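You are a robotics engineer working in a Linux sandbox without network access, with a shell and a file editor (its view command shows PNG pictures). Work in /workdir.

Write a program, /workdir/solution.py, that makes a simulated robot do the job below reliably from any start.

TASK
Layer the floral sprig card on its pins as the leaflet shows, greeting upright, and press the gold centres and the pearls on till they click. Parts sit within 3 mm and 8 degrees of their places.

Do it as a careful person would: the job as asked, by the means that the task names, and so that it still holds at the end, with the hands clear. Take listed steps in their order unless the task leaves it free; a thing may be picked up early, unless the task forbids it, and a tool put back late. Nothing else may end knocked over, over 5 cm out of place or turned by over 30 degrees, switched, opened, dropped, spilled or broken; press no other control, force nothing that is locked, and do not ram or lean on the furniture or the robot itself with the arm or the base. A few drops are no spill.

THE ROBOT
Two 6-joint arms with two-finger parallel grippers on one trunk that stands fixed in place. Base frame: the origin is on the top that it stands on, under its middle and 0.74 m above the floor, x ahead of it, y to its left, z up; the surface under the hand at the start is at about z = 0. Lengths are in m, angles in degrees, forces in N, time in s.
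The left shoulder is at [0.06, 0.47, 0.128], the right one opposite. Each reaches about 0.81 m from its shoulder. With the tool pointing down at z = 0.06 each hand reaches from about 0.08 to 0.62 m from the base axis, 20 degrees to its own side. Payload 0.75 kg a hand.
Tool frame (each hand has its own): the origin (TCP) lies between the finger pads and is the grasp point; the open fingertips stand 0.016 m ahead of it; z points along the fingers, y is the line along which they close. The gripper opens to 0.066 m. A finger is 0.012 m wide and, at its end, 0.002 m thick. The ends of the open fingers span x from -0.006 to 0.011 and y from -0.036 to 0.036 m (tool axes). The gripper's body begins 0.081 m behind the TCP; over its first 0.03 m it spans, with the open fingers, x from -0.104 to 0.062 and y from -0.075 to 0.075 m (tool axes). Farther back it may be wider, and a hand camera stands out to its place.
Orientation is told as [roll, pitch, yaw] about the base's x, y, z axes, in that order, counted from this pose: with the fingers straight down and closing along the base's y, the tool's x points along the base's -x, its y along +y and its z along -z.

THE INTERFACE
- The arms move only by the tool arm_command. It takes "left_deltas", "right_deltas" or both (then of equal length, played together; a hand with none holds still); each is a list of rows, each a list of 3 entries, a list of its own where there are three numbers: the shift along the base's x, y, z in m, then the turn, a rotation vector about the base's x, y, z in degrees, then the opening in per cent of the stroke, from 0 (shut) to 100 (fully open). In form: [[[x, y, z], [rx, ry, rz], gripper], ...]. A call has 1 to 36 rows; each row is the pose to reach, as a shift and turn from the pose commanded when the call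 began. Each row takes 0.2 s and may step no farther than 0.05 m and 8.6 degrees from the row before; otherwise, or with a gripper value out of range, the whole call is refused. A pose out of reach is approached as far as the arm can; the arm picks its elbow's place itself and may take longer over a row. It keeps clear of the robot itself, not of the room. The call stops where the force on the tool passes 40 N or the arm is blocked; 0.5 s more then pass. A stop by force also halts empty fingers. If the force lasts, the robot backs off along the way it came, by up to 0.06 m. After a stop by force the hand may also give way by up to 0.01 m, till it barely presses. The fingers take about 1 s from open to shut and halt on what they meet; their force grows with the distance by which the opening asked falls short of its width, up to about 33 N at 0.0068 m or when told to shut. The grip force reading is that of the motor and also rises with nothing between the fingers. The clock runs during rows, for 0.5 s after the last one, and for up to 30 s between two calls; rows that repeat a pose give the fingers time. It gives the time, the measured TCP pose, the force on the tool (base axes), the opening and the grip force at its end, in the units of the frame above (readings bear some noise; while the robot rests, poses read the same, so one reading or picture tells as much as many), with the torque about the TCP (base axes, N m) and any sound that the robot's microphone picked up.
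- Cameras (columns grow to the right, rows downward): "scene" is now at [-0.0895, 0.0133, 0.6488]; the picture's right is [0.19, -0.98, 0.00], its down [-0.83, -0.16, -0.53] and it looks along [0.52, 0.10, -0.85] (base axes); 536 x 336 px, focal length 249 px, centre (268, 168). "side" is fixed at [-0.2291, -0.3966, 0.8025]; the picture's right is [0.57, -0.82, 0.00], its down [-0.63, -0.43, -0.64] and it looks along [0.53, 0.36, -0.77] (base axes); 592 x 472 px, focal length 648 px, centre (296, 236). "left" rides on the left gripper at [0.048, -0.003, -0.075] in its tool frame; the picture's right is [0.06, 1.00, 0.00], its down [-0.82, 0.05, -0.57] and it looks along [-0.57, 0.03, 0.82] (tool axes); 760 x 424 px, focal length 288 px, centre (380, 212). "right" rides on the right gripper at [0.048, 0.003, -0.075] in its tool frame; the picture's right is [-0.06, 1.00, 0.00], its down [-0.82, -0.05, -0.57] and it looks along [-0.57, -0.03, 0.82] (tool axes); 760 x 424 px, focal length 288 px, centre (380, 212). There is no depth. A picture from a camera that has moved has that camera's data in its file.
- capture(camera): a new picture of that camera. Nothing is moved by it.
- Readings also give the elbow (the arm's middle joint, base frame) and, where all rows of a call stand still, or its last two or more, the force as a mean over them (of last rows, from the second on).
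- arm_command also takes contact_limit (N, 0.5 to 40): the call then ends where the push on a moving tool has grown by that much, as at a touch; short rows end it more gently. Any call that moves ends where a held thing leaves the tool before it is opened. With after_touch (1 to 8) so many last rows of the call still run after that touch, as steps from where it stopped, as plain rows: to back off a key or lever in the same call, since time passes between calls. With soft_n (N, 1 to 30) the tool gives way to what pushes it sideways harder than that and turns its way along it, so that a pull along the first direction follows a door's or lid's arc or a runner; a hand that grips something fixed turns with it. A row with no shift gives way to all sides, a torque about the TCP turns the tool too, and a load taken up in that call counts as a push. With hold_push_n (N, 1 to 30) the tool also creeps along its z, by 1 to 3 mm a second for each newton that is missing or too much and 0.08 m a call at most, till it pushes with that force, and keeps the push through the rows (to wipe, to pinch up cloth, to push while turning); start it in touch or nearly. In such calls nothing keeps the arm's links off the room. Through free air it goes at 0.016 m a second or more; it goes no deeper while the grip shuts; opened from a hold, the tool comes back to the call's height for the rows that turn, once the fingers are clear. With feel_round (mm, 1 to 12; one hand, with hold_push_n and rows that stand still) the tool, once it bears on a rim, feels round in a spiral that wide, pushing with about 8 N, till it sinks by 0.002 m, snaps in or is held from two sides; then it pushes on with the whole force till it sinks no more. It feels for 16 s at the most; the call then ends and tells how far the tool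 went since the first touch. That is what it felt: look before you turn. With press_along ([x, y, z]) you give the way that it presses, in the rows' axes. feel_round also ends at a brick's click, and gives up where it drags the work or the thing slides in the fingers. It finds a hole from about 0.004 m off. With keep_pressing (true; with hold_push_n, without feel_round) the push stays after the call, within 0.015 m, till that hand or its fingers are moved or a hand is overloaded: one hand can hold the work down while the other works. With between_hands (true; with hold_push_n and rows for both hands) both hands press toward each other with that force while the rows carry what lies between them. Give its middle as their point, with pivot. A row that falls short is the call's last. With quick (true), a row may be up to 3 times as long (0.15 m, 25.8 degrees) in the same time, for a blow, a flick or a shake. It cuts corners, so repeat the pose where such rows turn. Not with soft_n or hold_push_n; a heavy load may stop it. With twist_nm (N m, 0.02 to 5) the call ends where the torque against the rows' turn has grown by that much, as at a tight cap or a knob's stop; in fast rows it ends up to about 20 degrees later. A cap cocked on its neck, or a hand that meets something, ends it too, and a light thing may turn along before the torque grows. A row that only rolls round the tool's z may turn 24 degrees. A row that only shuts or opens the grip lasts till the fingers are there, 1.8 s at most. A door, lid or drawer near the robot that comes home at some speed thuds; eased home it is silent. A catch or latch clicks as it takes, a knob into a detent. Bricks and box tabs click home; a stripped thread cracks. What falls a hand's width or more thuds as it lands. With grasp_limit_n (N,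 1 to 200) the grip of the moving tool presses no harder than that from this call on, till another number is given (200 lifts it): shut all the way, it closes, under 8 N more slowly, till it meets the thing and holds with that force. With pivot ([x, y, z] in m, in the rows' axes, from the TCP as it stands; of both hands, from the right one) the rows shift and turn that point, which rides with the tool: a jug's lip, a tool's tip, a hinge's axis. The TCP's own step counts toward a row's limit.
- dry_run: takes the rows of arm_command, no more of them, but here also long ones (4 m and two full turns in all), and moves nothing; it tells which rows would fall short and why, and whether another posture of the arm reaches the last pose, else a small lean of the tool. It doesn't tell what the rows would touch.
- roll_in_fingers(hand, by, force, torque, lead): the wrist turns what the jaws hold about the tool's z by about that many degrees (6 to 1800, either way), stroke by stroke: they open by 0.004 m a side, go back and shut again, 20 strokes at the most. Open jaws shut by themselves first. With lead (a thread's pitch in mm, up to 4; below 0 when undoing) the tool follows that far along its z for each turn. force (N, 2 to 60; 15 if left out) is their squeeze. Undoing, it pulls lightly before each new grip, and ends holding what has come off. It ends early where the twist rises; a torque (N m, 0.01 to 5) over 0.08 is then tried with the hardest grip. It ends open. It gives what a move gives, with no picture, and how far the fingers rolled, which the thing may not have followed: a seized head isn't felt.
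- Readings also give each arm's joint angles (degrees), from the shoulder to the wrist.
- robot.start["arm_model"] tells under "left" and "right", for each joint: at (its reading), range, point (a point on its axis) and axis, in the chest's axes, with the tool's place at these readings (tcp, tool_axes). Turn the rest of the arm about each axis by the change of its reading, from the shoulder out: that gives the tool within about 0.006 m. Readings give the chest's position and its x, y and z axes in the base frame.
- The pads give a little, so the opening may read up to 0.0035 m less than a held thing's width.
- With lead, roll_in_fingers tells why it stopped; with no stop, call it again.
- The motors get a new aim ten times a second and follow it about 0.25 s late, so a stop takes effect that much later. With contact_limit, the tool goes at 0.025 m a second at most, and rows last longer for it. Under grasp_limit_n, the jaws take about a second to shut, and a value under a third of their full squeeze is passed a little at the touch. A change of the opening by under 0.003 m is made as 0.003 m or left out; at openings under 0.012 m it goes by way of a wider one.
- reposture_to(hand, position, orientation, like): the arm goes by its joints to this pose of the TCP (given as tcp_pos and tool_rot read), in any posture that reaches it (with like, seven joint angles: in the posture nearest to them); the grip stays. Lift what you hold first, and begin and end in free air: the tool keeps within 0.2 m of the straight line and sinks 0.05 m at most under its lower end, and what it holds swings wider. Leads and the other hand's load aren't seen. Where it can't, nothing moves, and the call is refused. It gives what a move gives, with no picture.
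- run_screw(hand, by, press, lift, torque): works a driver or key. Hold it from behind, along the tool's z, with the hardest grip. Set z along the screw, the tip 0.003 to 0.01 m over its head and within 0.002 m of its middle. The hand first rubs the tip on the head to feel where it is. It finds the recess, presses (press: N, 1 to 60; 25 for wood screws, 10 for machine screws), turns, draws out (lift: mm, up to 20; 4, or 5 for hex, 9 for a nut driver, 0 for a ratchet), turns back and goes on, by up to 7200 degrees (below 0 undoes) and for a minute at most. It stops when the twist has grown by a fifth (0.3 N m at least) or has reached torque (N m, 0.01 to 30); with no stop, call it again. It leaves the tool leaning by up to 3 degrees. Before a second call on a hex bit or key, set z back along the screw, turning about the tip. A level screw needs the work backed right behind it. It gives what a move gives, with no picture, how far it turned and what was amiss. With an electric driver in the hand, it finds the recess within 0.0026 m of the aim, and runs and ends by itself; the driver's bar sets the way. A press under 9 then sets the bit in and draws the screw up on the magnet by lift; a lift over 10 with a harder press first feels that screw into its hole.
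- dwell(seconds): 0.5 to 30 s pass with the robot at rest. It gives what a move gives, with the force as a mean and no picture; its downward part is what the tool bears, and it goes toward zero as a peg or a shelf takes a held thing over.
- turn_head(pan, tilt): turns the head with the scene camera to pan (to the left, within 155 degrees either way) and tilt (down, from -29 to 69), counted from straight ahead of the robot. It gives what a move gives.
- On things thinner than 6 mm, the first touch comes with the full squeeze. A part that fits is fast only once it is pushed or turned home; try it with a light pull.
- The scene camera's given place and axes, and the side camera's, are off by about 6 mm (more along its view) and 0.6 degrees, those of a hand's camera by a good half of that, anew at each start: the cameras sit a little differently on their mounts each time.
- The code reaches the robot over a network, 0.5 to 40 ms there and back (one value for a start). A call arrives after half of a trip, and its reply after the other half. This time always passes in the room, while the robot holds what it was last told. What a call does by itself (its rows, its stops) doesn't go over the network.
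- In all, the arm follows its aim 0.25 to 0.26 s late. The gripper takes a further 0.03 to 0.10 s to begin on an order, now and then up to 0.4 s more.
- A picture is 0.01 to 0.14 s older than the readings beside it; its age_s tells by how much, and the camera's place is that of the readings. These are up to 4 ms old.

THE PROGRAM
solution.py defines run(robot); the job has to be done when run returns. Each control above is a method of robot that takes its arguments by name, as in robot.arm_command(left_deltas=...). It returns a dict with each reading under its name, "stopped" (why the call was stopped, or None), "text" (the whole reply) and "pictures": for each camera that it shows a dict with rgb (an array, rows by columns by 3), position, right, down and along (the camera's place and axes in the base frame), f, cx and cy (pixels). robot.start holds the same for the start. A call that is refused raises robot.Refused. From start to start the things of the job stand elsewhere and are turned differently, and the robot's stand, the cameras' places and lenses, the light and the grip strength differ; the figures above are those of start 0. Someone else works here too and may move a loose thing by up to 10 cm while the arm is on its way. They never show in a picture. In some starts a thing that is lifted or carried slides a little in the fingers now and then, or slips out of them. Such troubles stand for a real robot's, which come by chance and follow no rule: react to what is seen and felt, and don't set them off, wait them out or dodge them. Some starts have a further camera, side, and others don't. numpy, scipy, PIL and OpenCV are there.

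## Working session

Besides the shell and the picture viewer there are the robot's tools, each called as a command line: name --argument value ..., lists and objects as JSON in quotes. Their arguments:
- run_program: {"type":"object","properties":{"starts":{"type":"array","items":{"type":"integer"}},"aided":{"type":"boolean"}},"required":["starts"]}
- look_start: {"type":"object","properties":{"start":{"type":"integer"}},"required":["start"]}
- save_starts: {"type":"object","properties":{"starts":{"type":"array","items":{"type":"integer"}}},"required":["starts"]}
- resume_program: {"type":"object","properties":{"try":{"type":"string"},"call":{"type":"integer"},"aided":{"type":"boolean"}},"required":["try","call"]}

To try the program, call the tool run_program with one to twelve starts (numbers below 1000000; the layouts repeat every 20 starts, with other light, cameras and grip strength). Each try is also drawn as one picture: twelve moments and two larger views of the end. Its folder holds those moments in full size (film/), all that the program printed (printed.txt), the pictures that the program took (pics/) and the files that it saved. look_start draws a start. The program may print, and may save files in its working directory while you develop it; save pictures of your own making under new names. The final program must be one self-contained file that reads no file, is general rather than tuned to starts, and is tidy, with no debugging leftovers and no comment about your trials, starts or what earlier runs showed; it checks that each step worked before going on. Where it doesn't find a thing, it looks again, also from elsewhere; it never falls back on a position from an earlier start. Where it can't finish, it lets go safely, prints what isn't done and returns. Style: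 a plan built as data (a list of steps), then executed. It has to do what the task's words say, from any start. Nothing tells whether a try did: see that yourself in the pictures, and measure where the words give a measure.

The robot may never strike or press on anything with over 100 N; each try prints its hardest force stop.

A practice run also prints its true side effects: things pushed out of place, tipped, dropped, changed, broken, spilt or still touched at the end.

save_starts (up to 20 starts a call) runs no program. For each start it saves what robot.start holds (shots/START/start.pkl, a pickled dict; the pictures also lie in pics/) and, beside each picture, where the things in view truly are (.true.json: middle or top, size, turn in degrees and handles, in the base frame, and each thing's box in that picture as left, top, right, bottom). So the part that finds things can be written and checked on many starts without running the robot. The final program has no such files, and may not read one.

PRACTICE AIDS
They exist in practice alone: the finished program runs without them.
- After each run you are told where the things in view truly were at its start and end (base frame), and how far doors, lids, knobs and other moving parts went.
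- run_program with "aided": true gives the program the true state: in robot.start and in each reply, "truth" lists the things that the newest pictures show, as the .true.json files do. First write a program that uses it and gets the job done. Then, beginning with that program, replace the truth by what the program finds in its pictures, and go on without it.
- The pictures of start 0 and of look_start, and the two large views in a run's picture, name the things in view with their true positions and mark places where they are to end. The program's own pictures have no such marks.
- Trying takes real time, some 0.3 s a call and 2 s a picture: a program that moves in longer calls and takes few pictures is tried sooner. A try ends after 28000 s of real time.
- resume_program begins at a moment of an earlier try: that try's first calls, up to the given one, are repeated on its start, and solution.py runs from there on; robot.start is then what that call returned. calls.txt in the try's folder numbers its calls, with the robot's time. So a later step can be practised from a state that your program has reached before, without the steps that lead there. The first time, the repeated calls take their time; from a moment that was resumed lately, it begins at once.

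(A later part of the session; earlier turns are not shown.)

```bash
cd /workdir && cat src/c_vision.py
```

```text
# ---------------------------------------------------------------- pictures

# Lowest and highest hue in degrees, and full strength, of the log colours.
HUES = {'pink': (-8, 40, 0.7), 'orange': (-60, -35, 0.95), 'yellow': (-95, -66, 1.15), 'gold': (-95, -52, 1.15),
        'green': (-155, -108, 0.6)}


def log_colour(rgb):
    """Log red over green, log blue over green and log brightness."""
    logs = np.log(np.float32(rgb) + 6)
    return np.stack([logs[..., 0] - logs[..., 1], logs[..., 2] - logs[..., 1], logs.mean(-1)], -1)


def grey_of(rgb):
    """The colour that the grey things have in this picture."""
    colours = log_colour(cv2.GaussianBlur(rgb, (0, 0), 1))[::2, ::2].reshape(-1, 3)
    colours = colours[colours[:, 2] > 4.4]
    grey = np.array([0, 0.06, 0])
    for radius in (0.15, 0.07, 0.04, 0.04):
        grey = np.median(colours[np.hypot(*(colours - grey).T[:2]) < radius], axis=0)
    return np.float32(grey)


def hue_match(colour, seen, slack=0):
    low, high = HUES[colour][:2]
    hue = np.arctan2(seen[..., 1], seen[..., 0]) / DEG
    return ramp(hue + slack, low - 5, low + 5) * ramp(hue - slack, high + 5, high - 5)


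def rim_match(colour, inside, outside):
    """How much two colours look like the two sides of the rim of a thing of that colour (0 to 1)."""
    strength, lighter = np.hypot(inside[..., 0], inside[..., 1]), inside[..., 2] - outside[..., 2]
    beside = np.hypot(outside[..., 0], outside[..., 1])
    if colour == 'any':
        return ramp(np.linalg.norm(inside - outside, axis=-1), 0.08, 0.25)
    if colour == 'dark':
        return ramp(lighter, -0.25, -0.55)
    if colour == 'navy':
        return ramp(lighter, -0.12, -0.3) * ramp(inside[..., 1] - inside[..., 0], 0, 0.08)
    if colour == 'white':
        return ramp(strength, 0.28, 0.18) * np.maximum(ramp(lighter, 0.06, 0.18), ramp(beside, 0.1, 0.3))
    if colour == 'grey':
        return ramp(strength, 0.2, 0.1) * ramp(outside[..., 0] - outside[..., 1], 0.12, 0.25)
    kept = np.sum(inside[..., :2] * outside[..., :2], axis=-1) / (strength ** 2 + 1e-6)
    return hue_match(colour, inside, 8) * ramp(strength, 0.12, 0.25) * ramp(kept, 0.8, 0.55)


def sample(image, px):
    return cv2.remap(image, np.float32(px[..., 0]), np.float32(px[..., 1]), cv2.INTER_LINEAR)


def fill(mask, px, value=1):
    cv2.fillPoly(mask, [np.int32(np.clip(px, -3e4, 3e4) * 16)], value, shift=4)


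class View:
    """One picture, with the pose of its camera as far as it is known."""

    def __init__(self, picture, grey, camera):
        self.rgb = np.float32(picture['rgb'])
        self.colours = log_colour(cv2.GaussianBlur(self.rgb, (0, 0), 0.7)) - grey
        self.camera, self.matches = camera, {}
        self.focal, self.centre = picture['f'], np.array([picture['cx'], picture['cy']]) - 0.5
        self.free = np.pad(np.ones(np.subtract(self.rgb.shape[:2], 2), np.float32), 1)

    def project(self, points):
        local = apply(inverse(self.camera), points)
        return self.centre + self.focal * local[:, :2] / np.maximum(local[:, 2:], 5)

    def on_level(self, px, z):
        """Where the rays through these pixels meet the height z."""
        rays = at_height((np.atleast_2d(px) - self.centre) / self.focal, 1) @ self.camera[:3, :3].T
        return self.camera[:3, 3] + rays * (z - self.camera[2, 3]) / np.minimum(rays[:, 2:], -0.02)

    def eye(self, where):
        return apply(inverse(where), self.camera[:3, 3])

    def cover(self, shape, where):
        return self.project(apply(where, shape.cover(self.eye(where))))

    def share(self, thing):
        """How much of the thing's outline is in plain view."""
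        return sample(self.free, self.cover(thing.shape, thing.pose)[None]).mean()

    def distance(self, thing):
        return np.linalg.norm((thing.pose - self.camera)[:3, 3])

    def hide_fingers(self, hand, opening):
        rows, columns = self.free.shape
        for side in Fingers(max(opening - 0.6, 0)).sides:
            knee, *tip, back = self.project(apply(hand, side))
            outward = np.sign(knee[0] - tip[0][0])
            knee = knee + 0.6 * (knee - tip[0])
            border = knee + [outward * columns, -40]
            far = back + 8 * (back - tip[-1])
            fill(self.free, np.array([border, knee, *tip, far, [border[0], 9 * rows]]), 0)

    def find_edges(self, px, normals, colour, reach, free):
        """For each pixel, how far along its normal the colour ends, and whether it does."""
        steps = np.arange(-reach - 3, reach + 4)
        lines = px[:, None] + steps[None, :, None] * normals[:, None]
        seen, clear = sample(self.colours, lines), sample(free, lines)

        def shifted(values, k):
            return values[:, 3 + k:len(steps) - 3 + k]

        score = np.minimum(np.minimum(shifted(clear, -3), shifted(clear, 3)), shifted(clear, 0))
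        for k in (2, 3):
            score = np.minimum(score, rim_match(colour, shifted(seen, -k), shifted(seen, k)))
        slope = np.linalg.norm(shifted(seen, 1) - shifted(seen, -1), axis=-1)
        score = score * (0.3 + 0.7 * slope / (np.max(slope * (score > 0.3), axis=1, keepdims=True) + 1e-6))
        best = np.argmax(score * (1 - 0.5 * abs(steps[3:-3]) / (reach + 1)), axis=1)
        found = score[np.arange(len(best)), best] > 0.25
        offsets = np.float64(steps[3:-3][best])
        for _ in range(2):
            profile = sample(self.rgb, px[:, None] + (offsets[:, None] + np.linspace(-3, 3, 13))[..., None] * normals[:, None])
            outside = profile[:, -2:].mean(1)
            jump = profile[:, :2].mean(1) - outside
            key = jump - 0.6 * jump.mean(1, keepdims=True) * (colour in HUES)
            share = np.einsum('nkc,nc->nk', profile - outside[:, None], key) / (np.sum(jump * key, 1)[:, None] + 1e-6)
            offsets += np.clip(0.5 * np.clip(share[:, 1:-1], -0.3, 1.3).sum(1) - 2.75, -1.5, 1.5)
        return offsets, found & (np.linalg.norm(jump, axis=1) > 15)

    def trace(self, thing, reach, free):
        """Points of the thing's outline that show, each with the pixel and normal of the edge found there."""
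        points, ways = thing.shape.outline(self.eye(thing.pose))
        px = self.project(apply(thing.pose, points))
        depth = apply(inverse(self.camera) @ thing.pose, points)[:, 2]
        shown = (sample(free, px[None])[0] > 0.5) & (depth > 20)
        points, ways, px = points[shown], ways[shown], px[shown]
        if not shown.any():
            return points, px, px, 0
        normals = unit(self.project(apply(thing.pose, points + 0.1 * ways)) - px) @ [[0, 1], [-1, 0]]
        offsets, found = self.find_edges(px, normals, thing.colour, reach, free)
        return points[found], (px + offsets[:, None] * normals)[found], normals[found], shown.sum()

    def misfit(self, where, points, px, normals):
        """Pixels from the outline to its edges, and their change with a shift of each point."""
        world = apply(where, points)
        local = apply(inverse(self.camera), world)
        slopes = np.c_[normals, -np.sum(normals * local[:, :2], 1) / local[:, 2]] * self.focal / local[:, 2:]
        return np.sum((px - self.project(world)) * normals, 1), slopes @ self.camera[:3, :3].T, world


@dataclass
class Match:
    """How well a thing's outline lies on the edges of a picture."""
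    shown: int = 0
    hits: int = 0

    def good(self, share=0.5, least=12):
        return self.hits >= max(least, share * self.shown)


def align(view, things, camera_doubt, pivot, reaches):
    """Fits the camera and the things to the picture, each as far as its doubt allows.

    The camera's doubt is that of a twist about the pivot. Returns the twist
    that was made, the doubt that is left of it, and each thing's match.
    """
    mount = inverse(pose(pivot)) @ view.camera
    priors = [pose(pivot)] + [thing.pose for thing in things]
    weights = [np.linalg.inv(d + 1e-12 * np.eye(6)) for d in [camera_doubt] + [thing.doubt for thing in things]]
    twists = np.zeros((len(priors), 6))
    matches = {thing: Match() for thing in things}
    for reach in reaches:
        free, traces = view.free.copy(), {}
        for thing in sorted(things, key=lambda t: -t.pose[2, 3] - t.shape.top):
            traces[thing] = view.trace(thing, reach, free)
            fill(free, view.cover(thing.shape, thing.pose), 0)
        scale = max(0.45, (reach - 1.5) / 3.5)
        for _ in range(3):
            normal, pull = np.zeros((twists.size, twists.size)), np.zeros(twists.size)
            for k, weight in enumerate(weights):
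                normal[6 * k:6 * k + 6, 6 * k:6 * k + 6] = weight
                pull[6 * k:6 * k + 6] = -weight @ twists[k]
            for k, thing in enumerate(things, 1):
                errors, slopes, world = view.misfit(thing.pose, *traces[thing][:3])
                matches[thing] = Match(traces[thing][3], int(np.sum(abs(errors) < 1.0)))
                rows = np.c_[-slopes, -np.cross(world - pivot - twists[0, :3], slopes),
                             slopes, np.cross(world - thing.pose[:3, 3], slopes)]
                trust = 0.4 / (scale ** 2 + errors ** 2)
                index = np.r_[:6, 6 * k:6 * k + 6]
                normal[np.ix_(index, index)] += rows.T @ (rows * trust[:, None])
                pull[index] += rows.T @ (trust * errors)
            doubts = np.linalg.inv(normal)
            twists += (doubts @ pull).reshape(-1, 6)
            view.camera = nudged(priors[0], twists[0]) @ mount
            for k, thing in enumerate(things, 1):
                thing.pose = nudged(priors[k], twists[k])
    for k, thing in enumerate(things, 1):
        thing.doubt = doubts[6 * k:6 * k + 6, 6 * k:6 * k + 6]
    return twists[0], doubts[:6, :6], matches


def evidence(colour, seen, free):
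    """How much each point of a top view has that colour."""
    strength = np.hypot(seen[..., 0], seen[..., 1])
    if colour in HUES:
        return hue_match(colour, seen) * ramp(strength, 0.04, HUES[colour][2])
    plain = (strength < 0.08) & (free > 0)
    level = np.median(seen[plain, 2]) if plain.any() else 0
    plain = np.float32(plain & (abs(seen[..., 2] - level) < 0.2))
    level += cv2.GaussianBlur(plain * (seen[..., 2] - level), (0, 0), 15) / (cv2.GaussianBlur(plain, (0, 0), 15) + 0.01)
    if colour == 'white':
        return ramp(seen[..., 2] - level, 0.02, 0.25) * ramp(strength, 0.28, 0.15)
    return ramp(seen[..., 2] - level, -0.15, -0.5) * ramp(seen[..., 1] - seen[..., 0], -0.05, 0.08)


def spot(view, thing, middle, radius, height, others=(), yaws=None):
    """Seeks the thing lying level within the radius of that middle. Returns a score (0 to 1) and its pose."""
    size = np.linalg.norm(thing.shape.points[:, :2], axis=1).max()
    cell = max(0.5, size / 40, np.max(radius) / 220)
    level, pad = height + 0.7 * thing.shape.top, int((size + 12) / cell)
    half = np.int32(np.broadcast_to(radius, 2) / cell)
    grid = np.stack(np.meshgrid(*(np.arange(-h - pad, h + pad + 1) for h in half)), -1) * cell + middle[:2]
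    px = view.project(at_height(grid.reshape(-1, 2), level)).reshape(grid.shape)
    taken = np.zeros_like(view.free)
    for other in others:
        fill(taken, view.cover(other.shape, other.pose))
    free, vacant = sample(view.free, px), 1 - sample(cv2.dilate(taken, np.ones((3, 3))), px)
    shows = np.float32(evidence(thing.colour, sample(view.colours, px), free * vacant) * free * vacant)
    unprinted = np.hypot(*np.mgrid[-pad:pad + 1, -pad:pad + 1]) * cell >= thing.shape.printed
    band = cv2.getStructuringElement(cv2.MORPH_ELLIPSE, (2 * int(max(4 / cell, 2)) + 1,) * 2)
    if yaws is None:
        yaws = np.arange(-thing.shape.period / 2, thing.shape.period / 2, min(3 / size, 0.12))
    best = (0, None)
    for yaw in yaws:
        where = pose([*middle[:2], height], turn(z=yaw))
        inside = np.zeros((2 * pad + 1,) * 2, np.float32)
        fill(inside, (view.on_level(view.cover(thing.shape, where), level) - where[:3, 3])[:, :2] / cell + pad)
        own, around = inside * unprinted, cv2.dilate(inside, band) - inside
        scores = cv2.matchTemplate(shows, own / own.sum() - 0.8 * around / around.sum(), cv2.TM_CCORR)
        _, score, _, place = cv2.minMaxLoc(scores)
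        if score > best[0]:
            best = (score, nudged(where, np.r_[(place - half) * cell, 0, 0, 0, 0]))
    return best
```

```bash
cd /workdir && cat src/d_arm.py
```

```text
# ---------------------------------------------------------------- the arms

STROKE = 66.1
JOINTS = [0, 1, 3, 4, 5, 6]
TIP = pose((3.3, 0, 16))        # the fingertips in the tool's frame


def down(p, yaw):
    """The hand pointing down at p, with its camera toward yaw."""
    return pose(p, turn(z=yaw) @ np.diag([1, -1, -1]))


def camera_pose(picture):
    axes = np.transpose([picture['right'], picture['down'], picture['along']])
    return pose(1e3 * np.array(picture['position']), Rotation.from_matrix(axes).as_matrix())


class Chain:
    """An arm's kinematics, as its motors read them."""

    def __init__(self, start, side, from_base):
        model = start['arm_model'][side]
        chest = from_base @ pose(1e3 * np.array(start['chest position']), np.transpose(start['chest axes']))
        self.zero, self.range = (np.array(model[key])[JOINTS] * DEG for key in ('at', 'range'))
        self.points = apply(chest, 1e3 * np.array(model['point'])[JOINTS])
        self.axes = unit(np.array(model['axis'])[JOINTS]) @ chest[:3, :3].T
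        tool = Rotation.from_matrix(np.transpose(model['tool_axes'])).as_matrix()
        self.tip = chest @ pose(1e3 * np.array(model['tcp']), tool) @ TIP

    def at(self, q):
        """The hand's pose and its Jacobian."""
        moved, points, axes = np.eye(4), [], []
        for point, axis, rot in zip(self.points, self.axes, Rotation.from_rotvec(self.axes * (q - self.zero)[:, None]).as_matrix()):
            points.append(apply(moved, point))
            axes.append(moved[:3, :3] @ axis)
            moved = moved @ pose(point - rot @ point, rot)
        hand = moved @ self.tip
        return hand, np.c_[np.cross(axes, hand[:3, 3] - points), axes].T


def solve(kinematics, goal, q):
    """Joint angles near q that give the goal, or None."""
    scale = np.array([1, 1, 1, 200, 200, 200])
    for _ in range(40):
        hand, jacobian = kinematics(q)
        error, jacobian = difference(goal, hand) * scale, jacobian * scale[:, None]
        if abs(error).max() < 0.005:
            return q
        step = np.linalg.solve(jacobian.T @ jacobian + 0.1 * np.eye(6), jacobian.T @ error)
        q = q + step / max(1, abs(step).max() / 0.3)
    return None


class Errors:
    """How far the hand truly lies from its reading: a Gaussian process over the joint angles."""
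    FIXED = np.square(np.r_[[2 * DEG] * 6, [2 * DEG] * 6, [1.5] * 3, [0.5 * DEG] * 3, 10, 10, 2, 0.2 * DEG, 0.2 * DEG, DEG])

    def __init__(self):
        self.angles, self.rows, self.values = np.zeros((0, 6)), np.zeros((0, 6, 24)), np.zeros(0)
        self.gram, self.inverse, self.weights = np.zeros((0, 0)), np.zeros((0, 0)), np.zeros((0, 24))

    @staticmethod
    def basis(hand, jacobian):
        """The effect of joint offsets, of sag, and of offsets of the tool and of the card."""
        weight_arm = jacobian[2] - np.cross(jacobian[3:].T, 120 * hand[:3, 2])[:, 2]
        card = np.eye(6)
        card[:3, 3:] = np.cross(np.eye(3), hand[:3, 3]).T
        return np.c_[jacobian, jacobian * weight_arm / [400, 400, 300, 80, 80, 80], np.kron(np.eye(2), hand[:3, :3]), card]

    def kernel(self, q, angles, ages):
        apart = np.linalg.norm((angles - q) * [1, 1, 1, 1, 1, 0.5], axis=1)
        local = (0.5 * DEG) ** 2 * np.exp(-0.5 * (apart / 0.7) ** 2) + (0.08 * DEG) ** 2 * np.exp(-apart / 0.4)
        local += (0.03 * DEG) ** 2 * np.exp(-ages / 2)
        return self.FIXED + local[:, None] * (np.arange(24) < 6)

    def links(self, q, age):
        return self.kernel(q, self.angles, np.arange(len(self.angles))[::-1] + age)

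    def mean(self, q, basis):
        return basis @ np.sum(self.links(q, 0) * self.weights, axis=0)

    def doubt(self, q, basis):
        shared = (self.rows * self.links(q, 1)[:, None]).reshape(-1, 24) @ basis.T
        return basis * self.kernel(q, q[None], np.zeros(1)) @ basis.T - shared.T @ self.inverse @ shared

    def learn(self, q, basis, error, twist, before, after):
        """Takes in a fit that moved the estimate by twist, to error, and narrowed its doubt from before to after."""
        gains, axes = np.linalg.eigh(np.linalg.inv(after) - np.linalg.inv(before))
        roots = np.sqrt(np.maximum(gains, 1e-4))
        rows = roots[:, None] * axes.T @ basis
        value = roots * (axes.T @ error) + axes.T @ np.linalg.solve(before, twist) / roots
        shared = (self.rows * self.links(q, 1)[:, None]).reshape(-1, 24) @ rows.T
        own = rows * self.kernel(q, q[None], np.zeros(1)) @ rows.T + np.eye(6)
        self.gram = np.block([[self.gram, shared], [shared.T, own]])
        self.angles, self.values = np.vstack([self.angles, q]), np.r_[self.values, value]
        self.rows = np.concatenate([self.rows, rows[None]])
        self.inverse = np.linalg.inv(self.gram)
        self.weights = np.einsum('nij,ni->nj', self.rows, np.linalg.solve(self.gram, self.values).reshape(-1, 6))


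class Arm:
    """Moves a hand to true poses, through the friction in its joints."""
    PLAY = np.array([0.15, 0.65, 0.38, 0.3, 0.2, 0.16]) * DEG    # lead of the command before a joint moves
    FINE = ([3, 4, 5], [1, 3, 4, 5], [0, 1, 3, 4, 5], [0, 1, 2, 3, 4, 5])

    def __init__(self, robot, side, from_base):
        self.robot, self.side, self.from_base = robot, side, from_base
        self.chain, self.errors = Chain(robot.start, side, from_base), Errors()
        self.q = self.chain.zero
        self.read(robot.start)
        self.order, self.bias = self.q, np.zeros(6)     # commanded angles; their lead with no friction
        self.asked = STROKE                             # commanded opening
        self.mount = self.grey = None                   # the camera in the hand's frame; its colour cast
        self.held = self.grip = self.grip_doubt = None  # the thing in the fingers; its pose in the hand's frame

    def read(self, reply):
        rot = Rotation.from_euler('xyz', reply[f'{self.side}_tool_rot'], degrees=True).as_matrix() @ np.diag([-1, 1, -1])
        tip = self.from_base @ pose(1e3 * np.array(reply[f'{self.side}_tcp_pos']), rot) @ TIP
        angles = np.array(reply[f'{self.side}_joint angles'])[JOINTS] * DEG
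        solved = solve(self.chain.at, tip, angles)
        self.q = angles if solved is None else solved
        self.opening = 1e3 * reply[f'{self.side}_width']
        self.force = self.from_base[:3, :3] @ reply[f'{self.side}_contact_force']

    def truly(self, q):
        """The hand's true pose at these readings, and its Jacobian."""
        hand, jacobian = self.chain.at(q)
        return nudged(hand, self.errors.mean(q, Errors.basis(hand, jacobian))), jacobian

    @property
    def hand(self):
        return self.truly(self.q)[0]

    def doubt(self):
        return self.errors.doubt(self.q, Errors.basis(*self.chain.at(self.q)))

    def learn(self, hand, twist, before, after):
        read, jacobian = self.chain.at(self.q)
        self.errors.learn(self.q, Errors.basis(read, jacobian), difference(hand, read), twist, before, after)

    def posture(self, goal):
        """Joint angles for the goal that keep well within the arm's range, or None."""
        out = (goal[:3, 3] - 216 * goal[:3, 2] - self.chain.points[0])[:2]
        waist = np.arctan2(-out[0], out[1])
        roll = wrapped(waist - np.arctan2(goal[0, 0], -goal[1, 0]))
        q = solve(self.truly, goal, np.array([waist, 20 * DEG, 80 * DEG, 0, 80 * DEG, roll]))
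        if q is None:
            return None
        q[5] = wrapped(q[5])
        low, high = self.chain.range.T + np.array([[8, 8, 22, 8, 8, 12], [-8, -6, -15, -8, -6, -12]]) * DEG
        return q if np.all((low < q) & (q < high)) else None

    def send(self, orders, opening=None, **options):
        """Plays rows of commanded joint angles. Returns the reply."""
        if opening is not None:
            self.asked = float(np.clip(opening, 0, STROKE))
        to_base, tool = inverse(self.from_base), inverse(TIP)
        start = to_base @ self.chain.at(self.order)[0] @ tool
        deltas = [difference(to_base @ self.chain.at(q)[0] @ tool, start) for q in orders]
        rows = [[(d[:3] / 1e3).tolist(), (d[3:] / DEG).tolist(), 100 * self.asked / STROKE] for d in deltas]
        before = self.q
        reply = self.robot.arm_command(**{f'{self.side}_deltas': rows}, **options)
        self.read(reply)
        self.order = self.q if reply['stopped'] else orders[-1]
        moved, lead = self.q - before, self.order - self.q
        stuck = np.clip(self.bias, lead - self.PLAY, lead + self.PLAY)
        if not reply['stopped']:
            self.bias = np.where(abs(moved) > 0.09 * DEG, lead - np.sign(moved) * self.PLAY, stuck)
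        return reply

    def travel(self, *goals, opening=None, speed=36):
        """Goes through the goals along straight lines, to within a few millimetres."""
        path, hand = [self.q], self.hand
        for goal in goals:
            first, last = path[-1], self.posture(goal)
            if last is None:
                raise Trouble(f'the {self.side} arm cannot reach {goal[:3, 3].round()}')
            turning = max(np.linalg.norm(difference(goal, hand)[3:]), abs(last - first).max())
            count = int(1.25 * max(np.linalg.norm(goal[:3, 3] - hand[:3, 3]) / speed, turning / (6.5 * DEG))) + 2
            pace = np.minimum(np.minimum(np.arange(count) + 1.5, np.arange(count)[::-1] + 0.5), max(1, count / 6))
            for share in np.cumsum(pace) / pace.sum():
                guess = first + share * (last - first)
                between = pose(hand[:3, 3] + share * (goal - hand)[:3, 3], self.truly(guess)[0][:3, :3])
                q = solve(self.truly, between, guess)
                path.append(guess if q is None else q)
            hand = goal
        lead, orders = self.order - self.q, []
        for before, q in zip(path, path[1:]):
            lead = np.clip(lead + 3 * (q - before), self.bias - self.PLAY, self.bias + self.PLAY)
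            orders.append(q + lead)
        orders.append(orders[-1])
        for k in range(0, len(orders), 36):
            reply = self.send(orders[k:k + 36], opening)
            if reply['stopped']:
                raise Trouble(f"the {self.side} arm was stopped: {reply['stopped']}")

    def settle(self, goal, tolerance, point=(0, 0, 0), tries=12, finest=0, stride=np.inf):
        """Brings a point of the hand to where the goal puts it, moving as few joints as will do.

        The tolerance holds for the place across and in height (mm), and for lean and yaw (degrees).
        No step changes the height by more than the stride. Returns whether the tolerance was met.
        """
        scale = np.repeat(tolerance, [2, 1, 2, 1]) * [1, 1, 1, DEG, DEG, DEG]
        for attempt in range(tries + 1):
            hand, jacobian = self.truly(self.q)
            jacobian[:3] += np.cross(jacobian[3:].T, hand[:3, :3] @ point).T
            error, jacobian = difference(goal @ pose(point), hand @ pose(point)) / scale, jacobian / scale[:, None]
            met = max(np.hypot(*error[:2]), np.hypot(*error[3:5]), abs(error[2]), abs(error[5])) < 1
            if met or attempt == tries:
                return met
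            error[2] = np.clip(error[2], -stride / scale[2], stride / scale[2])
            for joints in self.FINE[finest:]:
                step = np.zeros(6)
                step[joints] = np.linalg.lstsq(jacobian[:, joints], error, rcond=None)[0]
                if abs(error - jacobian @ step).max() < 0.7:
                    break
            step *= np.linalg.norm(jacobian * step, axis=0) > 0.25
            self.shift(step / max(1, abs(step).max() / (2 * DEG)))

    def shift(self, step, **options):
        """Turns joints by small angles; those with none are eased so that friction holds them."""
        eased = np.clip(self.order - self.q, self.bias - 0.6 * self.PLAY, self.bias + 0.6 * self.PLAY)
        order = self.q + np.where(step != 0, step + self.bias + np.sign(step) * self.PLAY, eased)
        reply = self.send([(self.order + order) / 2, order], **options)
        if reply['stopped']:
            raise Trouble(f"the {self.side} arm was stopped: {reply['stopped']}")
        return reply

    def fingers(self, opening, **options):
        return self.send([self.order] * 3, opening, **options)
```

```bash
cd /workdir && cat src/e_bench.py; cat dev/harness.py dev/m1.py dev/lib.py dev/build.sh ld.py
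```

```text
# ---------------------------------------------------------------- keeping track of things

REACHES = (40, 28, 20, 14, 10, 7, 5, 3, 3)
FROM_BASE = pose(rot=turn(z=90 * DEG))


def reaches_for(pixels):
    return [reach for reach in REACHES if reach <= max(pixels, 5)]


class Bench:
    """The arms, the cameras, and what they have shown of the kit."""

    def __init__(self, robot):
        self.robot, self.things = robot, kit()
        self.card, self.mat = self.things['card'], self.things['mat']
        self.rough = set()      # things that only the head has seen
        self.arms = {side: Arm(robot, side, FROM_BASE) for side in ('left', 'right')}
        for arm in self.arms.values():
            self.park(arm)
        self.from_base = self.find_card()
        for side, old in list(self.arms.items()):
            arm = self.arms[side] = Arm(robot, side, self.from_base)
            arm.q, arm.order, arm.bias = old.q, old.order, old.bias

    def picture(self, camera):
        return self.robot.capture(camera=camera)['pictures'][camera]

    @staticmethod
    def park(arm):
        """Takes the hand up and aside, out of the head's view and the other hand's way."""
        hand, shoulder = arm.hand, arm.chain.points[0]
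        aside = down((0.85 * shoulder[0] + 0.15 * arm.from_base[0, 3], shoulder[1] + 290, 170), -90 * DEG)
        if np.linalg.norm((aside - hand)[:3, 3]) > 30:
            arm.travel(*[raised(hand, 45)] * int(hand[2, 3] < 70 and arm.posture(raised(hand, 45)) is not None), aside)

    def find_card(self):
        """The transform from the robot's base to the card."""
        for pan, tilt_down in ((0, 60), (20, 55), (-20, 55), (0, 45)):
            self.robot.turn_head(pan=pan, tilt=tilt_down)
            picture = self.picture('scene')
            view = View(picture, grey_of(picture['rgb']), FROM_BASE @ camera_pose(picture))
            score, where = spot(view, self.card, np.array([0, 300]), (350, 250), CARD_TOP)
            if score > 0.5:
                self.card.pose, self.card.doubt = pose((0, 0, CARD_TOP)), spread(0, 0, 0, 0)
                self.mat.pose, self.mat.doubt = pose((0, 50, 0)), spread(10, 0, 0, 2)
                return inverse(raised(where, -CARD_TOP)) @ FROM_BASE
        raise Trouble('the card was not found')

    def survey(self, wanted):
        """Seeks the wanted things in a picture from the head."""
        for arm in self.arms.values():
            self.park(arm)
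        picture = self.picture('scene')
        view = View(picture, grey_of(picture['rgb']), self.from_base @ camera_pose(picture))
        mat = replace(self.mat)
        align(view, [self.card, mat], spread(15, 5, 0.6, 3), np.zeros(3), reaches_for(14))
        if self.mat.doubt[0, 0] > 9:
            self.mat.pose, self.mat.doubt = mat.pose, spread(2, 0, 0, 0.4)
        on_mat = np.zeros_like(view.free)
        fill(on_mat, view.cover(mat.shape, mat.pose))
        fill(on_mat, view.cover(rectangle(100, 75, 0, 0), self.card.pose), 0)
        view.free *= on_mat
        for thing in wanted:
            thing.pose = None
        for thing in wanted:
            score, where = spot(view, thing, mat.pose[:3, 3], (330, 135), thing.rest, self.known()[2:])
            if score > 0.1:
                thing.pose, thing.doubt = where, spread(4, 0, 0, 5)
                self.rough.add(thing)

    def known(self):
        held = [arm.held for arm in self.arms.values()]
        return [thing for thing in self.things.values() if thing.pose is not None and thing not in held]

    def find_fingers(self, arm):
        """Learns how the camera sits on the hand from the outline of the open fingers."""
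        picture = self.picture(arm.side)
        arm.grey = grey_of(picture['rgb'])
        view = View(picture, arm.grey, inverse(arm.chain.at(arm.q)[0]) @ arm.from_base @ camera_pose(picture))
        fingers = Thing('fingers', 'dark', Fingers(arm.opening), 0, np.eye(4), spread(0, 0, 0, 0))
        matches = align(view, [fingers], spread(4, 4, 0.35, 0.35), view.camera[:3, 3], REACHES)[2]
        arm.mount = view.camera
        return matches[fingers].good(0.75)

    def look(self, arm):
        """Takes a picture from the hand, and refines by it where the hand and the things in view are."""
        picture, hand, doubt = self.picture(arm.side), arm.hand, arm.doubt()
        view = View(picture, arm.grey, hand @ arm.mount)
        view.hide_fingers(hand, arm.opening)
        if arm.held:
            view.matches[arm.held] = self.feel_grip(arm, view, hand)
            fill(view.free, view.cover(arm.held.shape, hand @ arm.grip), 0)
        marks = [thing for thing in self.known() if thing not in self.rough and view.share(thing) > 0]
        for thing in marks:
            thing.doubt = thing.doubt + spread(0.06, 0, 0, 0.1) * (thing not in (self.card, self.mat))
        unsure = np.sqrt(np.diag(doubt)) * view.focal
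        reaches = reaches_for(4 * (unsure[:3].max() / (hand[2, 3] + 80) + unsure[3:].max()))
        twist, left, matches = align(view, marks, doubt, hand[:3, 3], reaches)
        view.matches.update(matches)
        arm.learn(nudged(hand, twist), twist, doubt, left)
        for thing in self.known():
            if thing in self.rough and view.share(thing) > 0.9 and view.distance(thing) < 220:
                self.examine(view, thing, 12)
        return view

    def examine(self, view, thing, radius):
        """Seeks the thing near its last place in a picture from a hand. Returns whether it is there."""
        others = [other for other in self.known()[2:] if other is not thing and other not in self.rough]
        turns = np.arange(-0.5, 0.5, 0.08) if thing.shape.period > 2 and radius < 20 else None
        score, where = spot(view, thing, thing.pose[:3, 3], radius, thing.rest, others, None if turns is None else heading(thing.pose) + turns)
        if score < 0.15:
            return False
        trial = replace(thing, pose=where, doubt=spread(1.5, 0, 0, 5 * (thing.shape.period > 1)))
        view.matches[thing] = align(view, [trial], spread(0, 0, 0, 0), np.zeros(3), reaches_for(7))[2][trial]
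        if not view.matches[thing].good():
            return False
        thing.pose, thing.doubt = trial.pose, trial.doubt + spread(0.3, 0, 0, 0.3)
        self.rough.discard(thing)
        return True

    @staticmethod
    def feel_grip(arm, view, hand):
        """Refines the pose of the held thing in the fingers."""
        to_hand = np.kron(np.eye(2), hand[:3, :3].T)
        best = None
        for slip, reach in ((spread(0.15, 0.15, 0.7, 0.7), 5), (spread(2.5, 2.5, 8, 8), 14)):
            trial = replace(arm.held, pose=hand @ arm.grip, doubt=to_hand.T @ arm.grip_doubt @ to_hand + slip)
            match = align(view, [trial], spread(0, 0, 0, 0), np.zeros(3), reaches_for(reach))[2][trial]
            if best is None or match.hits > 1.15 * best[0].hits + 3:
                best = match, trial
        arm.grip, arm.grip_doubt = inverse(hand) @ best[1].pose, to_hand @ best[1].doubt @ to_hand.T
        return best[0]


# ---- dev harness
import pickle, time, os, copy
np.set_printoptions(precision=2, suppress=True, linewidth=220, legacy='1.25')
VERBOSE = True
class Rec:
    def __init__(s, robot): s.r = robot; s.start = robot.start; s.Refused = robot.Refused; s.n = 0; s.npic = 0; s.looks = []; s.truth = None; s.moves = []
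    def __getattr__(s, k):
        if k.startswith('__'): raise AttributeError(k)
        f = getattr(s.r, k)
        def g(**kw):
            out = f(**kw); s.n += 1
            if k == 'capture': s.pic = out['pictures'][kw['camera']]; s.truth = out.get('truth'); s.npic += 1
            else:
                s.last = out
                extra = [l for l in out['text'].split('\n') if not l.startswith(('left_', 'right_', 'chest', 'head', 'clock', 'right joints', 'left joints'))]
                if extra: print('   call', s.n, extra)
            return out
        return g
_look = Bench.look
def look(b, arm, *a, **k):
    r = b.robot
    st = dict(side=arm.side, hand=arm.hand, doubt=arm.doubt(), mount=arm.mount, grey=arm.grey, opening=arm.opening, held=arm.held and arm.held.name, grip=arm.grip, grip_doubt=arm.grip_doubt,
              things={n: (t.pose, t.doubt, t.placed) for n, t in b.things.items()}, rough=[t.name for t in b.rough], q=arm.q, args=[getattr(x, 'name', x) for x in a], other={s: (o.hand, o.held and o.held.name, o.grip, o.opening) for s, o in b.arms.items()})
    v = _look(b, arm, *a, **k)
    st.update(call=r.n, pic={**r.pic, 'rgb': cv2.imencode('.png', r.pic['rgb'])[1]}, truth=r.truth, after=arm.hand, grip_after=arm.grip, things_after={n: t.pose for n, t in b.things.items()}); r.looks.append(st)
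    e = difference(arm.hand, st['hand'])
    if VERBOSE: print(f'  look {len(r.looks)-1} call {r.n} {arm.side[0]} at', arm.hand[:3, 3].round(), 'innov', e[:3], 'hits', sum(m.hits for m in v.matches.values()), '/', sum(m.shown for m in v.matches.values()),
        *(('grip', arm.grip[:3, 3], Rotation.from_matrix((arm.hand @ arm.grip)[:3, :3]).as_euler('xyz', degrees=True).round(1), v.matches[arm.held].hits, v.matches[arm.held].shown) if arm.held else ()))
    return v
Bench.look = look
_send = Arm.send
def send(a, orders, *x, **k):
    q0 = a.q; o0 = a.order; out = _send(a, orders, *x, **k)
    a.robot.moves.append((a.robot.n, a.side, len(orders), q0, o0, a.q, a.order, a.bias, a.hand, a.force, a.opening)); return out
Arm.send = send
_settle = Arm.settle
def settle(a, goal, tol, *x, **k):
    n = len(a.robot.moves); pt = np.array(k.get('point', x[0] if x else (0, 0, 0)), float); e0 = apply(goal, pt) - apply(a.hand, pt); ok = _settle(a, goal, tol, *x, **k)
    E = np.array([e0] + [apply(goal, pt) - apply(m[8], pt) for m in a.robot.moves[n:]])
    if VERBOSE: print('  settle', ok, 'xy', np.hypot(E[:, 0], E[:, 1]).round(1), 'z', E[:, 2].round(1), 'rot', (difference(goal, a.hand)[3:] / DEG).round(1), 'F', a.force.round())
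    return ok
Arm.settle = settle
def checkpoint(b, name):
    r = b.robot; b.robot = None
    for a in b.arms.values(): a.robot = None
    open(f'ck_{name}.pkl', 'wb').write(pickle.dumps(dump(b))); b.robot = r
    for a in b.arms.values(): a.robot = r
    print('CHECKPOINT', name, 'call', r.n)
def dump(b):
    return dict(bench={k: v for k, v in vars(b).items() if k not in ('things', 'card', 'mat', 'rough', 'arms', 'robot') and isinstance(v, (np.ndarray, int, float, str))}, things={n: {k: v for k, v in vars(t).items() if k != 'shape'} for n, t in b.things.items()}, rough=[t.name for t in b.rough],
        arms={s: {**{k: v for k, v in vars(a).items() if k not in ('robot', 'chain', 'errors', 'held')}, 'held': a.held and a.held.name, 'errors': vars(a.errors), 'chain': vars(a.chain)} for s, a in b.arms.items()})
def restore(r, path):
    d = pickle.load(open(path, 'rb')); b = Bench.__new__(Bench); vars(b).update(d['bench']); b.robot = r; b.things = kit(); b.card, b.mat = b.things['card'], b.things['mat']
    for n, t in d['things'].items():
        if n in b.things: vars(b.things[n]).update({k: t[k] for k in ('pose', 'doubt', 'placed')})
    b.rough = {b.things[n] for n in d['rough']}; b.arms = {}
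    for s, x in d['arms'].items():
        a = b.arms[s] = Arm.__new__(Arm); vars(a).update(x); a.robot = r; a.held = x['held'] and b.things[x['held']]
        a.errors = Errors(); vars(a.errors).update(x['errors']); a.chain = Chain.__new__(Chain); vars(a.chain).update(x['chain'])
    return b
def run(robot):
    r = Rec(robot); t0 = time.time()
    try: main(r)
    except Exception:
        import traceback; print(traceback.format_exc()[-1500:])
    finally:
        pickle.dump((r.looks, r.moves), open('data.pkl', 'wb')); print('calls', r.n, 'pics', r.npic, 'real', round(time.time() - t0))
def main(r):
    print(os.getcwd(), os.path.exists('/workdir/runs'))
    b = Bench(r); b.survey(list(b.things.values())[2:]); a = b.arms['right']
    for arm in b.arms.values(): print(b.find_fingers(arm), arm.mount[:3, 3])
    for p, yaw in (((20, -10, 90), -70), ((60, 0, 60), 0), ((170, 40, 70), -20)):
        a.travel(down(p, yaw * DEG)); b.look(a)
    checkpoint(b, 'cal')
    for name, pin, ang, hy, width, gz, seat in (('leaves 1', 'pink', 108, -72, 13.8, -1, 14.3), ('large orange', 'orange', 18, 0, 38, 5, 14.3), ('small orange', 'orange', 54, 0, 28, 5, 18.3), ('large yellow', 'yellow', 36, -18, 34, 5, 14.3)):
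        t = b.things[name]; print(name)
        rel = (hy - ang) * DEG
        def grasp(): return down(t.pose[:3, 3] + [0, 0, gz], -40 * DEG + wrapped(heading(t.pose) + rel + 40 * DEG, t.shape.period))
        a.travel(raised(a.hand, 10), raised(grasp(), 35), opening=60); v = b.look(a); print(b.examine(v, t, 25), t.pose[:3, 3], heading(t.pose) / DEG)
        a.travel(raised(grasp(), 12), opening=width + 12); a.settle(raised(grasp(), 10), (1.5, 2, 1.5, 1.5)); b.look(a)
        a.settle(grasp(), (0.4, 0.6, 1.5, 1.5), stride=4); b.look(a); a.settle(grasp(), (0.4, 0.6, 1.5, 1.5))
        h = a.hand; out = a.fingers(0, grasp_limit_n=6); a.fingers(0); print('width', a.opening, r.last['right_finger_force'], difference(a.hand, h)[:3])
        a.held, a.grip, a.grip_doubt = t, inverse(a.hand) @ t.pose, spread(1, 1, 3, 3); b.look(a)
        a.settle(raised(a.hand, 8), (0.5, 1, 2, 2), stride=2); a.travel(raised(a.hand, 20)); b.look(a)
        def goal(z):
            target = pose((*PINS[pin][:2], z), turn(z=ang * DEG))
            target = max((target @ pose(rot=turn(z=k * t.shape.period)) @ inverse(a.grip) for k in range(5)), key=lambda g: g[:3, 0] @ [np.cos(hy * DEG), np.sin(hy * DEG), 0])
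            return target
        a.travel(raised(goal(50), 5), goal(48)); b.look(a)
        a.settle(goal(37.5), (0.4, 0.7, 1.5, 1.5), point=a.grip[:3, 3], stride=4); b.look(a)
        a.settle(goal(37.5), (0.3, 0.7, 1.5, 1.5), point=a.grip[:3, 3])
        a.settle(goal(31), (0.5, 0.8, 2, 2), point=a.grip[:3, 3], stride=1.6); b.look(a)
        a.settle(goal(seat + 3), (0.6, 1, 2, 2), point=a.grip[:3, 3], stride=3); b.look(a)
        t.pose = raised(a.hand @ a.grip, 0); t.pose[2, 3] = seat; t.doubt = spread(1, 1.5, 3, 4); a.held = None
        a.fingers(a.opening + 8); a.settle(raised(a.hand, 5), (1.5, 1.5, 2, 2), stride=3); a.travel(raised(a.hand, 30), ); a.fingers(66); v = b.look(a)
        print('placed', t.pose[:3, 3], Rotation.from_matrix(t.pose[:3, :3]).as_euler('xyz', degrees=True), v.matches.get(t))
import sys,pickle,json,time,glob,os; sys.path.insert(0,'/workdir/dev')
exec(compile(''.join(open(f).read() for f in sorted(glob.glob('/workdir/src/[a-y]_*.py'))),'/tmp/all.py','exec')); open('/tmp/all.py','w').write(''.join(open(f).read() for f in sorted(glob.glob('/workdir/src/[a-y]_*.py'))))
from ld import sheet,load,plot
np.set_printoptions(precision=2,suppress=True,linewidth=220,legacy='1.25')
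def draw(view,things,zoom=1):
    im=view.rgb.copy(); im[view.free<.5]*=np.array([1,1,1.6]); im=cv2.resize(np.clip(im,0,255).astype(np.uint8),None,fx=zoom,fy=zoom,interpolation=cv2.INTER_CUBIC)
    for t in things:
        if t.pose is None: continue
        for p in view.project(apply(t.pose,t.shape.outline(view.eye(t.pose))[0])):
            if abs(p).max()<2000: cv2.circle(im,tuple(np.round(((p+.5)*zoom-.5)*16).astype(int)),10,(0,255,255),-1,cv2.LINE_AA,4)
    return im
#!/bin/bash
# build.sh [main file]: dev build with the harness; with no argument, the final program
cd /workdir
if [ -n "$1" ]; then cat src/[a-z]_*.py dev/harness.py dev/$1 > solution.py; else cat src/[a-z]_*.py > solution.py; fi
python3 -m py_compile solution.pycat: ld.py: No such file or directory
```

run_program --starts '[0]'

```text
start 0: the program ran to its end; ended at 64 s after 61 calls; force stops 0; side effects: sprig leaves2 is still touched; picture: runs/006_start0/film.png
truly, at the start (base frame, m): inked panel middle [0.198, 0.22, 0.024], turned -90.0 degrees; sprig stem middle [0.325, 0.223, 0.023], turned -90.0 degrees; leaf pair middle [0.343, -0.305, 0.022], turned -90.0 degrees; large pink blossom middle [0.255, -0.227, 0.026], turned -90.0 degrees; small pink blossom middle [0.167, -0.156, 0.025], turned -90.0 degrees; leaf pair middle [0.255, -0.305, 0.022], turned -90.0 degrees; large orange blossom middle [0.167, -0.227, 0.026], turned -90.0 degrees; small orange blossom middle [0.343, -0.156, 0.025], turned -90.0 degrees; leaf pair middle [0.167, -0.305, 0.022], turned -90.0 degrees; large yellow blossom middle [0.343, -0.227, 0.026], turned -90.0 degrees; small yellow blossom middle [0.255, -0.156, 0.025], turned -90.0 degrees; greeting banner middle [0.366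, -0.01, 0.025], turned -90.0 degrees; gold flower centre middle [0.355, -0.097, 0.016], turned 70.0 degrees; gold flower centre middle [0.387, -0.114, 0.016], turned -179.0 degrees; gold flower centre middle [0.31, -0.01, 0.016], turned -90.0 degrees; white pearl middle [0.38, 0.124, 0.015], turned 123.0 degrees
truly, at the end (base frame, m): inked panel middle [0.198, 0.22, 0.024], turned -90.0 degrees; sprig stem middle [0.325, 0.223, 0.023], turned -90.0 degrees; leaf pair middle [0.343, -0.305, 0.022], turned -90.0 degrees; large pink blossom middle [0.255, -0.227, 0.026], turned -90.0 degrees; small pink blossom middle [0.167, -0.156, 0.025], turned -90.0 degrees; leaf pair middle [0.255, -0.305, 0.022], turned -90.0 degrees; large orange blossom middle [0.167, -0.227, 0.026], turned -90.0 degrees; small orange blossom middle [0.343, -0.156, 0.025], turned -90.0 degrees; leaf pair middle [0.212, 0.031, 0.037], turned -161.0 degrees; large yellow blossom middle [0.343, -0.227, 0.026], turned -90.0 degrees; small yellow blossom middle [0.255, -0.156, 0.025], turned -90.0 degrees; greeting banner middle [0.366, -0.01, 0.025], turned -90.0 degrees; gold flower centre middle [0.355, -0.097, 0.016], turned 70.0 degrees; gold flower centre middle [0.387, -0.114, 0.016], turned -179.0 degrees; gold flower centre middle [0.31, -0.01, 0.016], turned -90.0 degrees; white pearl middle [0.38, 0.124, 0.015], turned 123.0 degrees
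 502
True [295.82 -41.24  21.  ] 0.008534116143374144
  settle True xy [3.3 1.9 2.3 1.8 1.4] z [ 0.3  1.4 -3.8  2.2 -1.5] rot [ 0.3 -0.7 -0. ] F [-1.  0. -8.]
  look 4 call 21 r at [295. -42.  31.] innov [-0.11  0.16 -0.68] hits 311 / 344
  settle True xy [1.1 1.7 0.9 0.3 1.  0.5 0.3] z [-10.8  -5.4  -1.   -0.8  -0.2   0.    0.2] rot [1.1 1.  0.1] F [ 2. -0.  3.]
  look 5 call 28 r at [295. -42.  20.] innov [-0.29 -0.34  0.02] hits 271 / 317
  settle True xy [0.7 0.3] z [0.2 0.3] rot [ 1.   0.9 -0.3] F [-2.  0.  1.]
width 14.0 4.1 [ 0.76  0.66 -0.16]
  look 6 call 32 r at [296. -41.  20.] innov [-0.13  0.14  0.23] hits 237 / 279 grip [-0.14  0.04 -2.  ] [ 1.  -1.7 -0.5] 75 80
  settle False xy [0.  0.8 0.5 1.1 0.9 1.3 1.8 1.7 1.5 1.8 2.  1.9 1.3] z [8.  3.7 1.2 0.1 0.3 0.2 0.2 0.3 0.4 0.8 1.2 0.3 0.6] rot [-0.5 -1.4  0.1] F [-1.  0.  1.]
  look 7 call 46 r at [297. -44.  45.] innov [-0.02 -0.24  0.08] hits 304 / 329 grip [ 0.01  0.06 -1.94] [ 1.1 -0.3 -1.5] 69 80
  look 8 call 48 r at [-41.   2.  32.] innov [ 0.37 -0.21 -0.51] hits 121 / 137 grip [-1.23  0.06 -2.52] [ -1.6  27.9 -74.1] 71 84
  settle False xy [2.6 4.4 4.4 4.2 4.3 3.9 4.1 3.  3.7 2.6 2.3 2.  1.9] z [3.4 5.  5.  4.9 4.8 4.5 3.9 3.5 2.  1.5 0.8 1.3 1.5] rot [-7.6 -3.6 -0.5] F [21. -9. -1.]
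Traceback (most recent call last):
  File "solution.py", line 907, in run
    try: main(r)
         ~~~~^^^
  File "solution.py", line 934, in main
    a.settle(goal(37.5), (0.4, 0.7, 1.5, 1.5), point=a.grip[:3, 3], stride=4); b.look(a)
                                                                               ~~~~~~^^^
  File "solution.py", line 868, in look
    v = _look(b, arm, *a, **k)
  File "solution.py", line 808, in look
    twist, left, matches = align(view, marks, doubt, hand[:3, 3], reaches)
                           ~~~~~^^^^^^^^^^^^^^^^^^^^^^^^^^^^^^^^^^^^^^^^^^
  File "solution.py", line 407, in align
    traces[thing] = view.trace(thing, reach, free)
                    ~~~~~~~~~~^^^^^^^^^^^^^^^^^^^^
  File "solution.py", line 372, in trace
    offsets, found = self.find_edges(px, normals, thing.colour, reach, free)
                     ~~~~~~~~~~~~~~~^^^^^^^^^^^^^^^^^^^^^^^^^^^^^^^^^^^^^^^^
  File "solution.py", line 354, in find_edges
    profile = sample(self.rgb, px[:, None] + (offsets[:, None] + np.linspace(-3, 3, 13))[..., None] * normals[:, None])
                                              ~~~~~~~^^^^^^^^^
IndexError: invalid index to scalar variable.

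calls 61 pics 14 real 98
```

```bash
cd /workdir && cat dev/ld.py; ls runs runs/*
```

```text
import pickle, numpy as np, cv2
from PIL import Image
def load(run): return pickle.load(open(f'/workdir/runs/{run}/data.pkl','rb'))
def sheet(ims,out,cols=2,scale=1.0,rot=True,crop=None):
    L=[]
    for a in ims:
        i=Image.fromarray(np.ascontiguousarray(a))
        if crop: i=i.crop(crop)
        if rot: i=i.rotate(180)
        if scale!=1: i=i.resize((int(i.width*scale),int(i.height*scale)),Image.BICUBIC)
        L.append(i)
    w=max(i.width for i in L);h=max(i.height for i in L)
    W=Image.new('RGB',(w*cols,h*((len(L)+cols-1)//cols)))
    for j,i in enumerate(L): W.paste(i,((j%cols)*w,(j//cols)*h))
    W.save('/workdir/v/'+out+'.png')
def plot(panels,out,cols=3,W=560,H=380):
    ims=[]; COL=[(200,0,0),(0,140,0),(0,0,220),(200,120,0),(150,0,150),(0,150,150)]
    for title,series in panels:
        im=np.full((H,W,3),255,np.uint8)
        X=np.concatenate([np.asarray(s[0],float) for s in series]);Y=np.concatenate([np.asarray(s[1],float) for s in series])
        x0,x1,y0,y1=X.min(),X.max()+1e-9,Y.min(),Y.max()+1e-9
        f=lambda x,y:(int(60+(x-x0)/(x1-x0)*(W-75)),int(H-30-(y-y0)/(y1-y0)*(H-55)))
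        for t in np.linspace(0,1,5):
            cv2.line(im,f(x0,y0+t*(y1-y0)),f(x1,y0+t*(y1-y0)),(220,220,220)); cv2.putText(im,f'{y0+t*(y1-y0):.2f}',(0,f(x0,y0+t*(y1-y0))[1]),0,.4,(0,0,0))
            cv2.line(im,f(x0+t*(x1-x0),y0),f(x0+t*(x1-x0),y1),(220,220,220)); cv2.putText(im,f'{x0+t*(x1-x0):.2f}',(f(x0+t*(x1-x0),y0)[0]-25,H-10),0,.4,(0,0,0))
        for s,c in zip(series,COL*5):
            pts=[f(x,y) for x,y in zip(s[0],s[1])]
            if len(s)<3: cv2.polylines(im,[np.array(pts)],False,c,1,cv2.LINE_AA)
            for p in pts: cv2.circle(im,p,2,c,-1)
        cv2.putText(im,title,(60,15),0,.5,(0,0,0)); ims.append(im)
    sheet(ims,out,cols,rot=False)
runs:
002_start7
003_start0
004_start0
005_start0
006_start0

runs/002_start7:
pics

runs/003_start0:
calls.txt
film
film.png
pics
printed.txt
solution.py

runs/004_start0:
calls.txt
data.pkl
film
film.png
pics
printed.txt
solution.py

runs/005_start0:
calls.txt
data.pkl
film
film.png
pics
printed.txt
solution.py

runs/006_start0:
calls.txt
ck_cal.pkl
data.pkl
film
film.png
pics
printed.txt
solution.py
```

```bash
cd /workdir && cat runs/006_start0/printed.txt | head -30; head -20 runs/006_start0/calls.txt; ls runs/006_start0/pics
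```

```text
/workdir/runs/006_start0 True
True [ 44.48  -5.92 -92.37]
True [ 43.02   3.42 -86.16]
  look 0 call 9 r at [ 26. -24.  84.] innov [  4.52 -11.67   2.83] hits 195 / 215
  look 1 call 11 r at [59.  1. 61.] innov [-0.03  0.34  0.05] hits 274 / 293
  look 2 call 13 r at [171.  42.  75.] innov [0.05 0.54 1.23] hits 408 / 438
CHECKPOINT cal call 13
leaves 1
  look 3 call 15 r at [291. -42.  59.] innov [-0.08 -0.3   0.63] hits 474 / 502
True [295.82 -41.24  21.  ] 0.008534116143374144
  settle True xy [3.3 1.9 2.3 1.8 1.4] z [ 0.3  1.4 -3.8  2.2 -1.5] rot [ 0.3 -0.7 -0. ] F [-1.  0. -8.]
  look 4 call 21 r at [295. -42.  31.] innov [-0.11  0.16 -0.68] hits 311 / 344
  settle True xy [1.1 1.7 0.9 0.3 1.  0.5 0.3] z [-10.8  -5.4  -1.   -0.8  -0.2   0.    0.2] rot [1.1 1.  0.1] F [ 2. -0.  3.]
  look 5 call 28 r at [295. -42.  20.] innov [-0.29 -0.34  0.02] hits 271 / 317
  settle True xy [0.7 0.3] z [0.2 0.3] rot [ 1.   0.9 -0.3] F [-2.  0.  1.]
width 14.0 4.1 [ 0.76  0.66 -0.16]
  look 6 call 32 r at [296. -41.  20.] innov [-0.13  0.14  0.23] hits 237 / 279 grip [-0.14  0.04 -2.  ] [ 1.  -1.7 -0.5] 75 80
  settle False xy [0.  0.8 0.5 1.1 0.9 1.3 1.8 1.7 1.5 1.8 2.  1.9 1.3] z [8.  3.7 1.2 0.1 0.3 0.2 0.2 0.3 0.4 0.8 1.2 0.3 0.6] rot [-0.5 -1.4  0.1] F [-1.  0.  1.]
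  look 7 call 46 r at [297. -44.  45.] innov [-0.02 -0.24  0.08] hits 304 / 329 grip [ 0.01  0.06 -1.94] [ 1.1 -0.3 -1.5] 69 80
  look 8 call 48 r at [-41.   2.  32.] innov [ 0.37 -0.21 -0.51] hits 121 / 137 grip [-1.23  0.06 -2.52] [ -1.6  27.9 -74.1] 71 84
  settle False xy [2.6 4.4 4.4 4.2 4.3 3.9 4.1 3.  3.7 2.6 2.3 2.  1.9] z [3.4 5.  5.  4.9 4.8 4.5 3.9 3.5 2.  1.5 0.8 1.3 1.5] rot [-7.6 -3.6 -0.5] F [21. -9. -1.]
Traceback (most recent call last):
  File "solution.py", line 907, in run
    try: main(r)
         ~~~~^^^
  File "solution.py", line 934, in main
    a.settle(goal(37.5), (0.4, 0.7, 1.5, 1.5), point=a.grip[:3, 3], stride=4); b.look(a)
                                                                               ~~~~~~^^^
  File "solution.py", line 868, in look
    v = _look(b, arm, *a, **k)
1 3.4 s arm_command
2 5.3 s arm_command
3 6.4 s turn_head
4 6.4 s capture
5 6.6 s capture
6 7.5 s capture
7 7.5 s capture
8 11.5 s arm_command
9 11.5 s capture
10 15.3 s arm_command
11 15.3 s capture
12 17.3 s arm_command
13 17.3 s capture
14 20.2 s arm_command
15 20.2 s capture
16 21.7 s arm_command
17 22.6 s arm_command
18 23.6 s arm_command
19 24.5 s arm_command
20 25.4 s arm_command
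000_left.json
000_left.png
000_right.json
000_right.png
000_scene.json
000_scene.png
000_side.json
000_side.png
005_scene.json
005_scene.png
006_scene.json
006_scene.png
007_left.json
007_left.png
008_right.json
008_right.png
010_right.json
010_right.png
013_right.json
013_right.png
015_right.json
015_right.png
017_right.json
017_right.png
024_right.json
024_right.png
032_right.json
032_right.png
037_right.json
037_right.png
053_right.json
053_right.png
056_right.json
056_right.png
071_right.json
071_right.png
```

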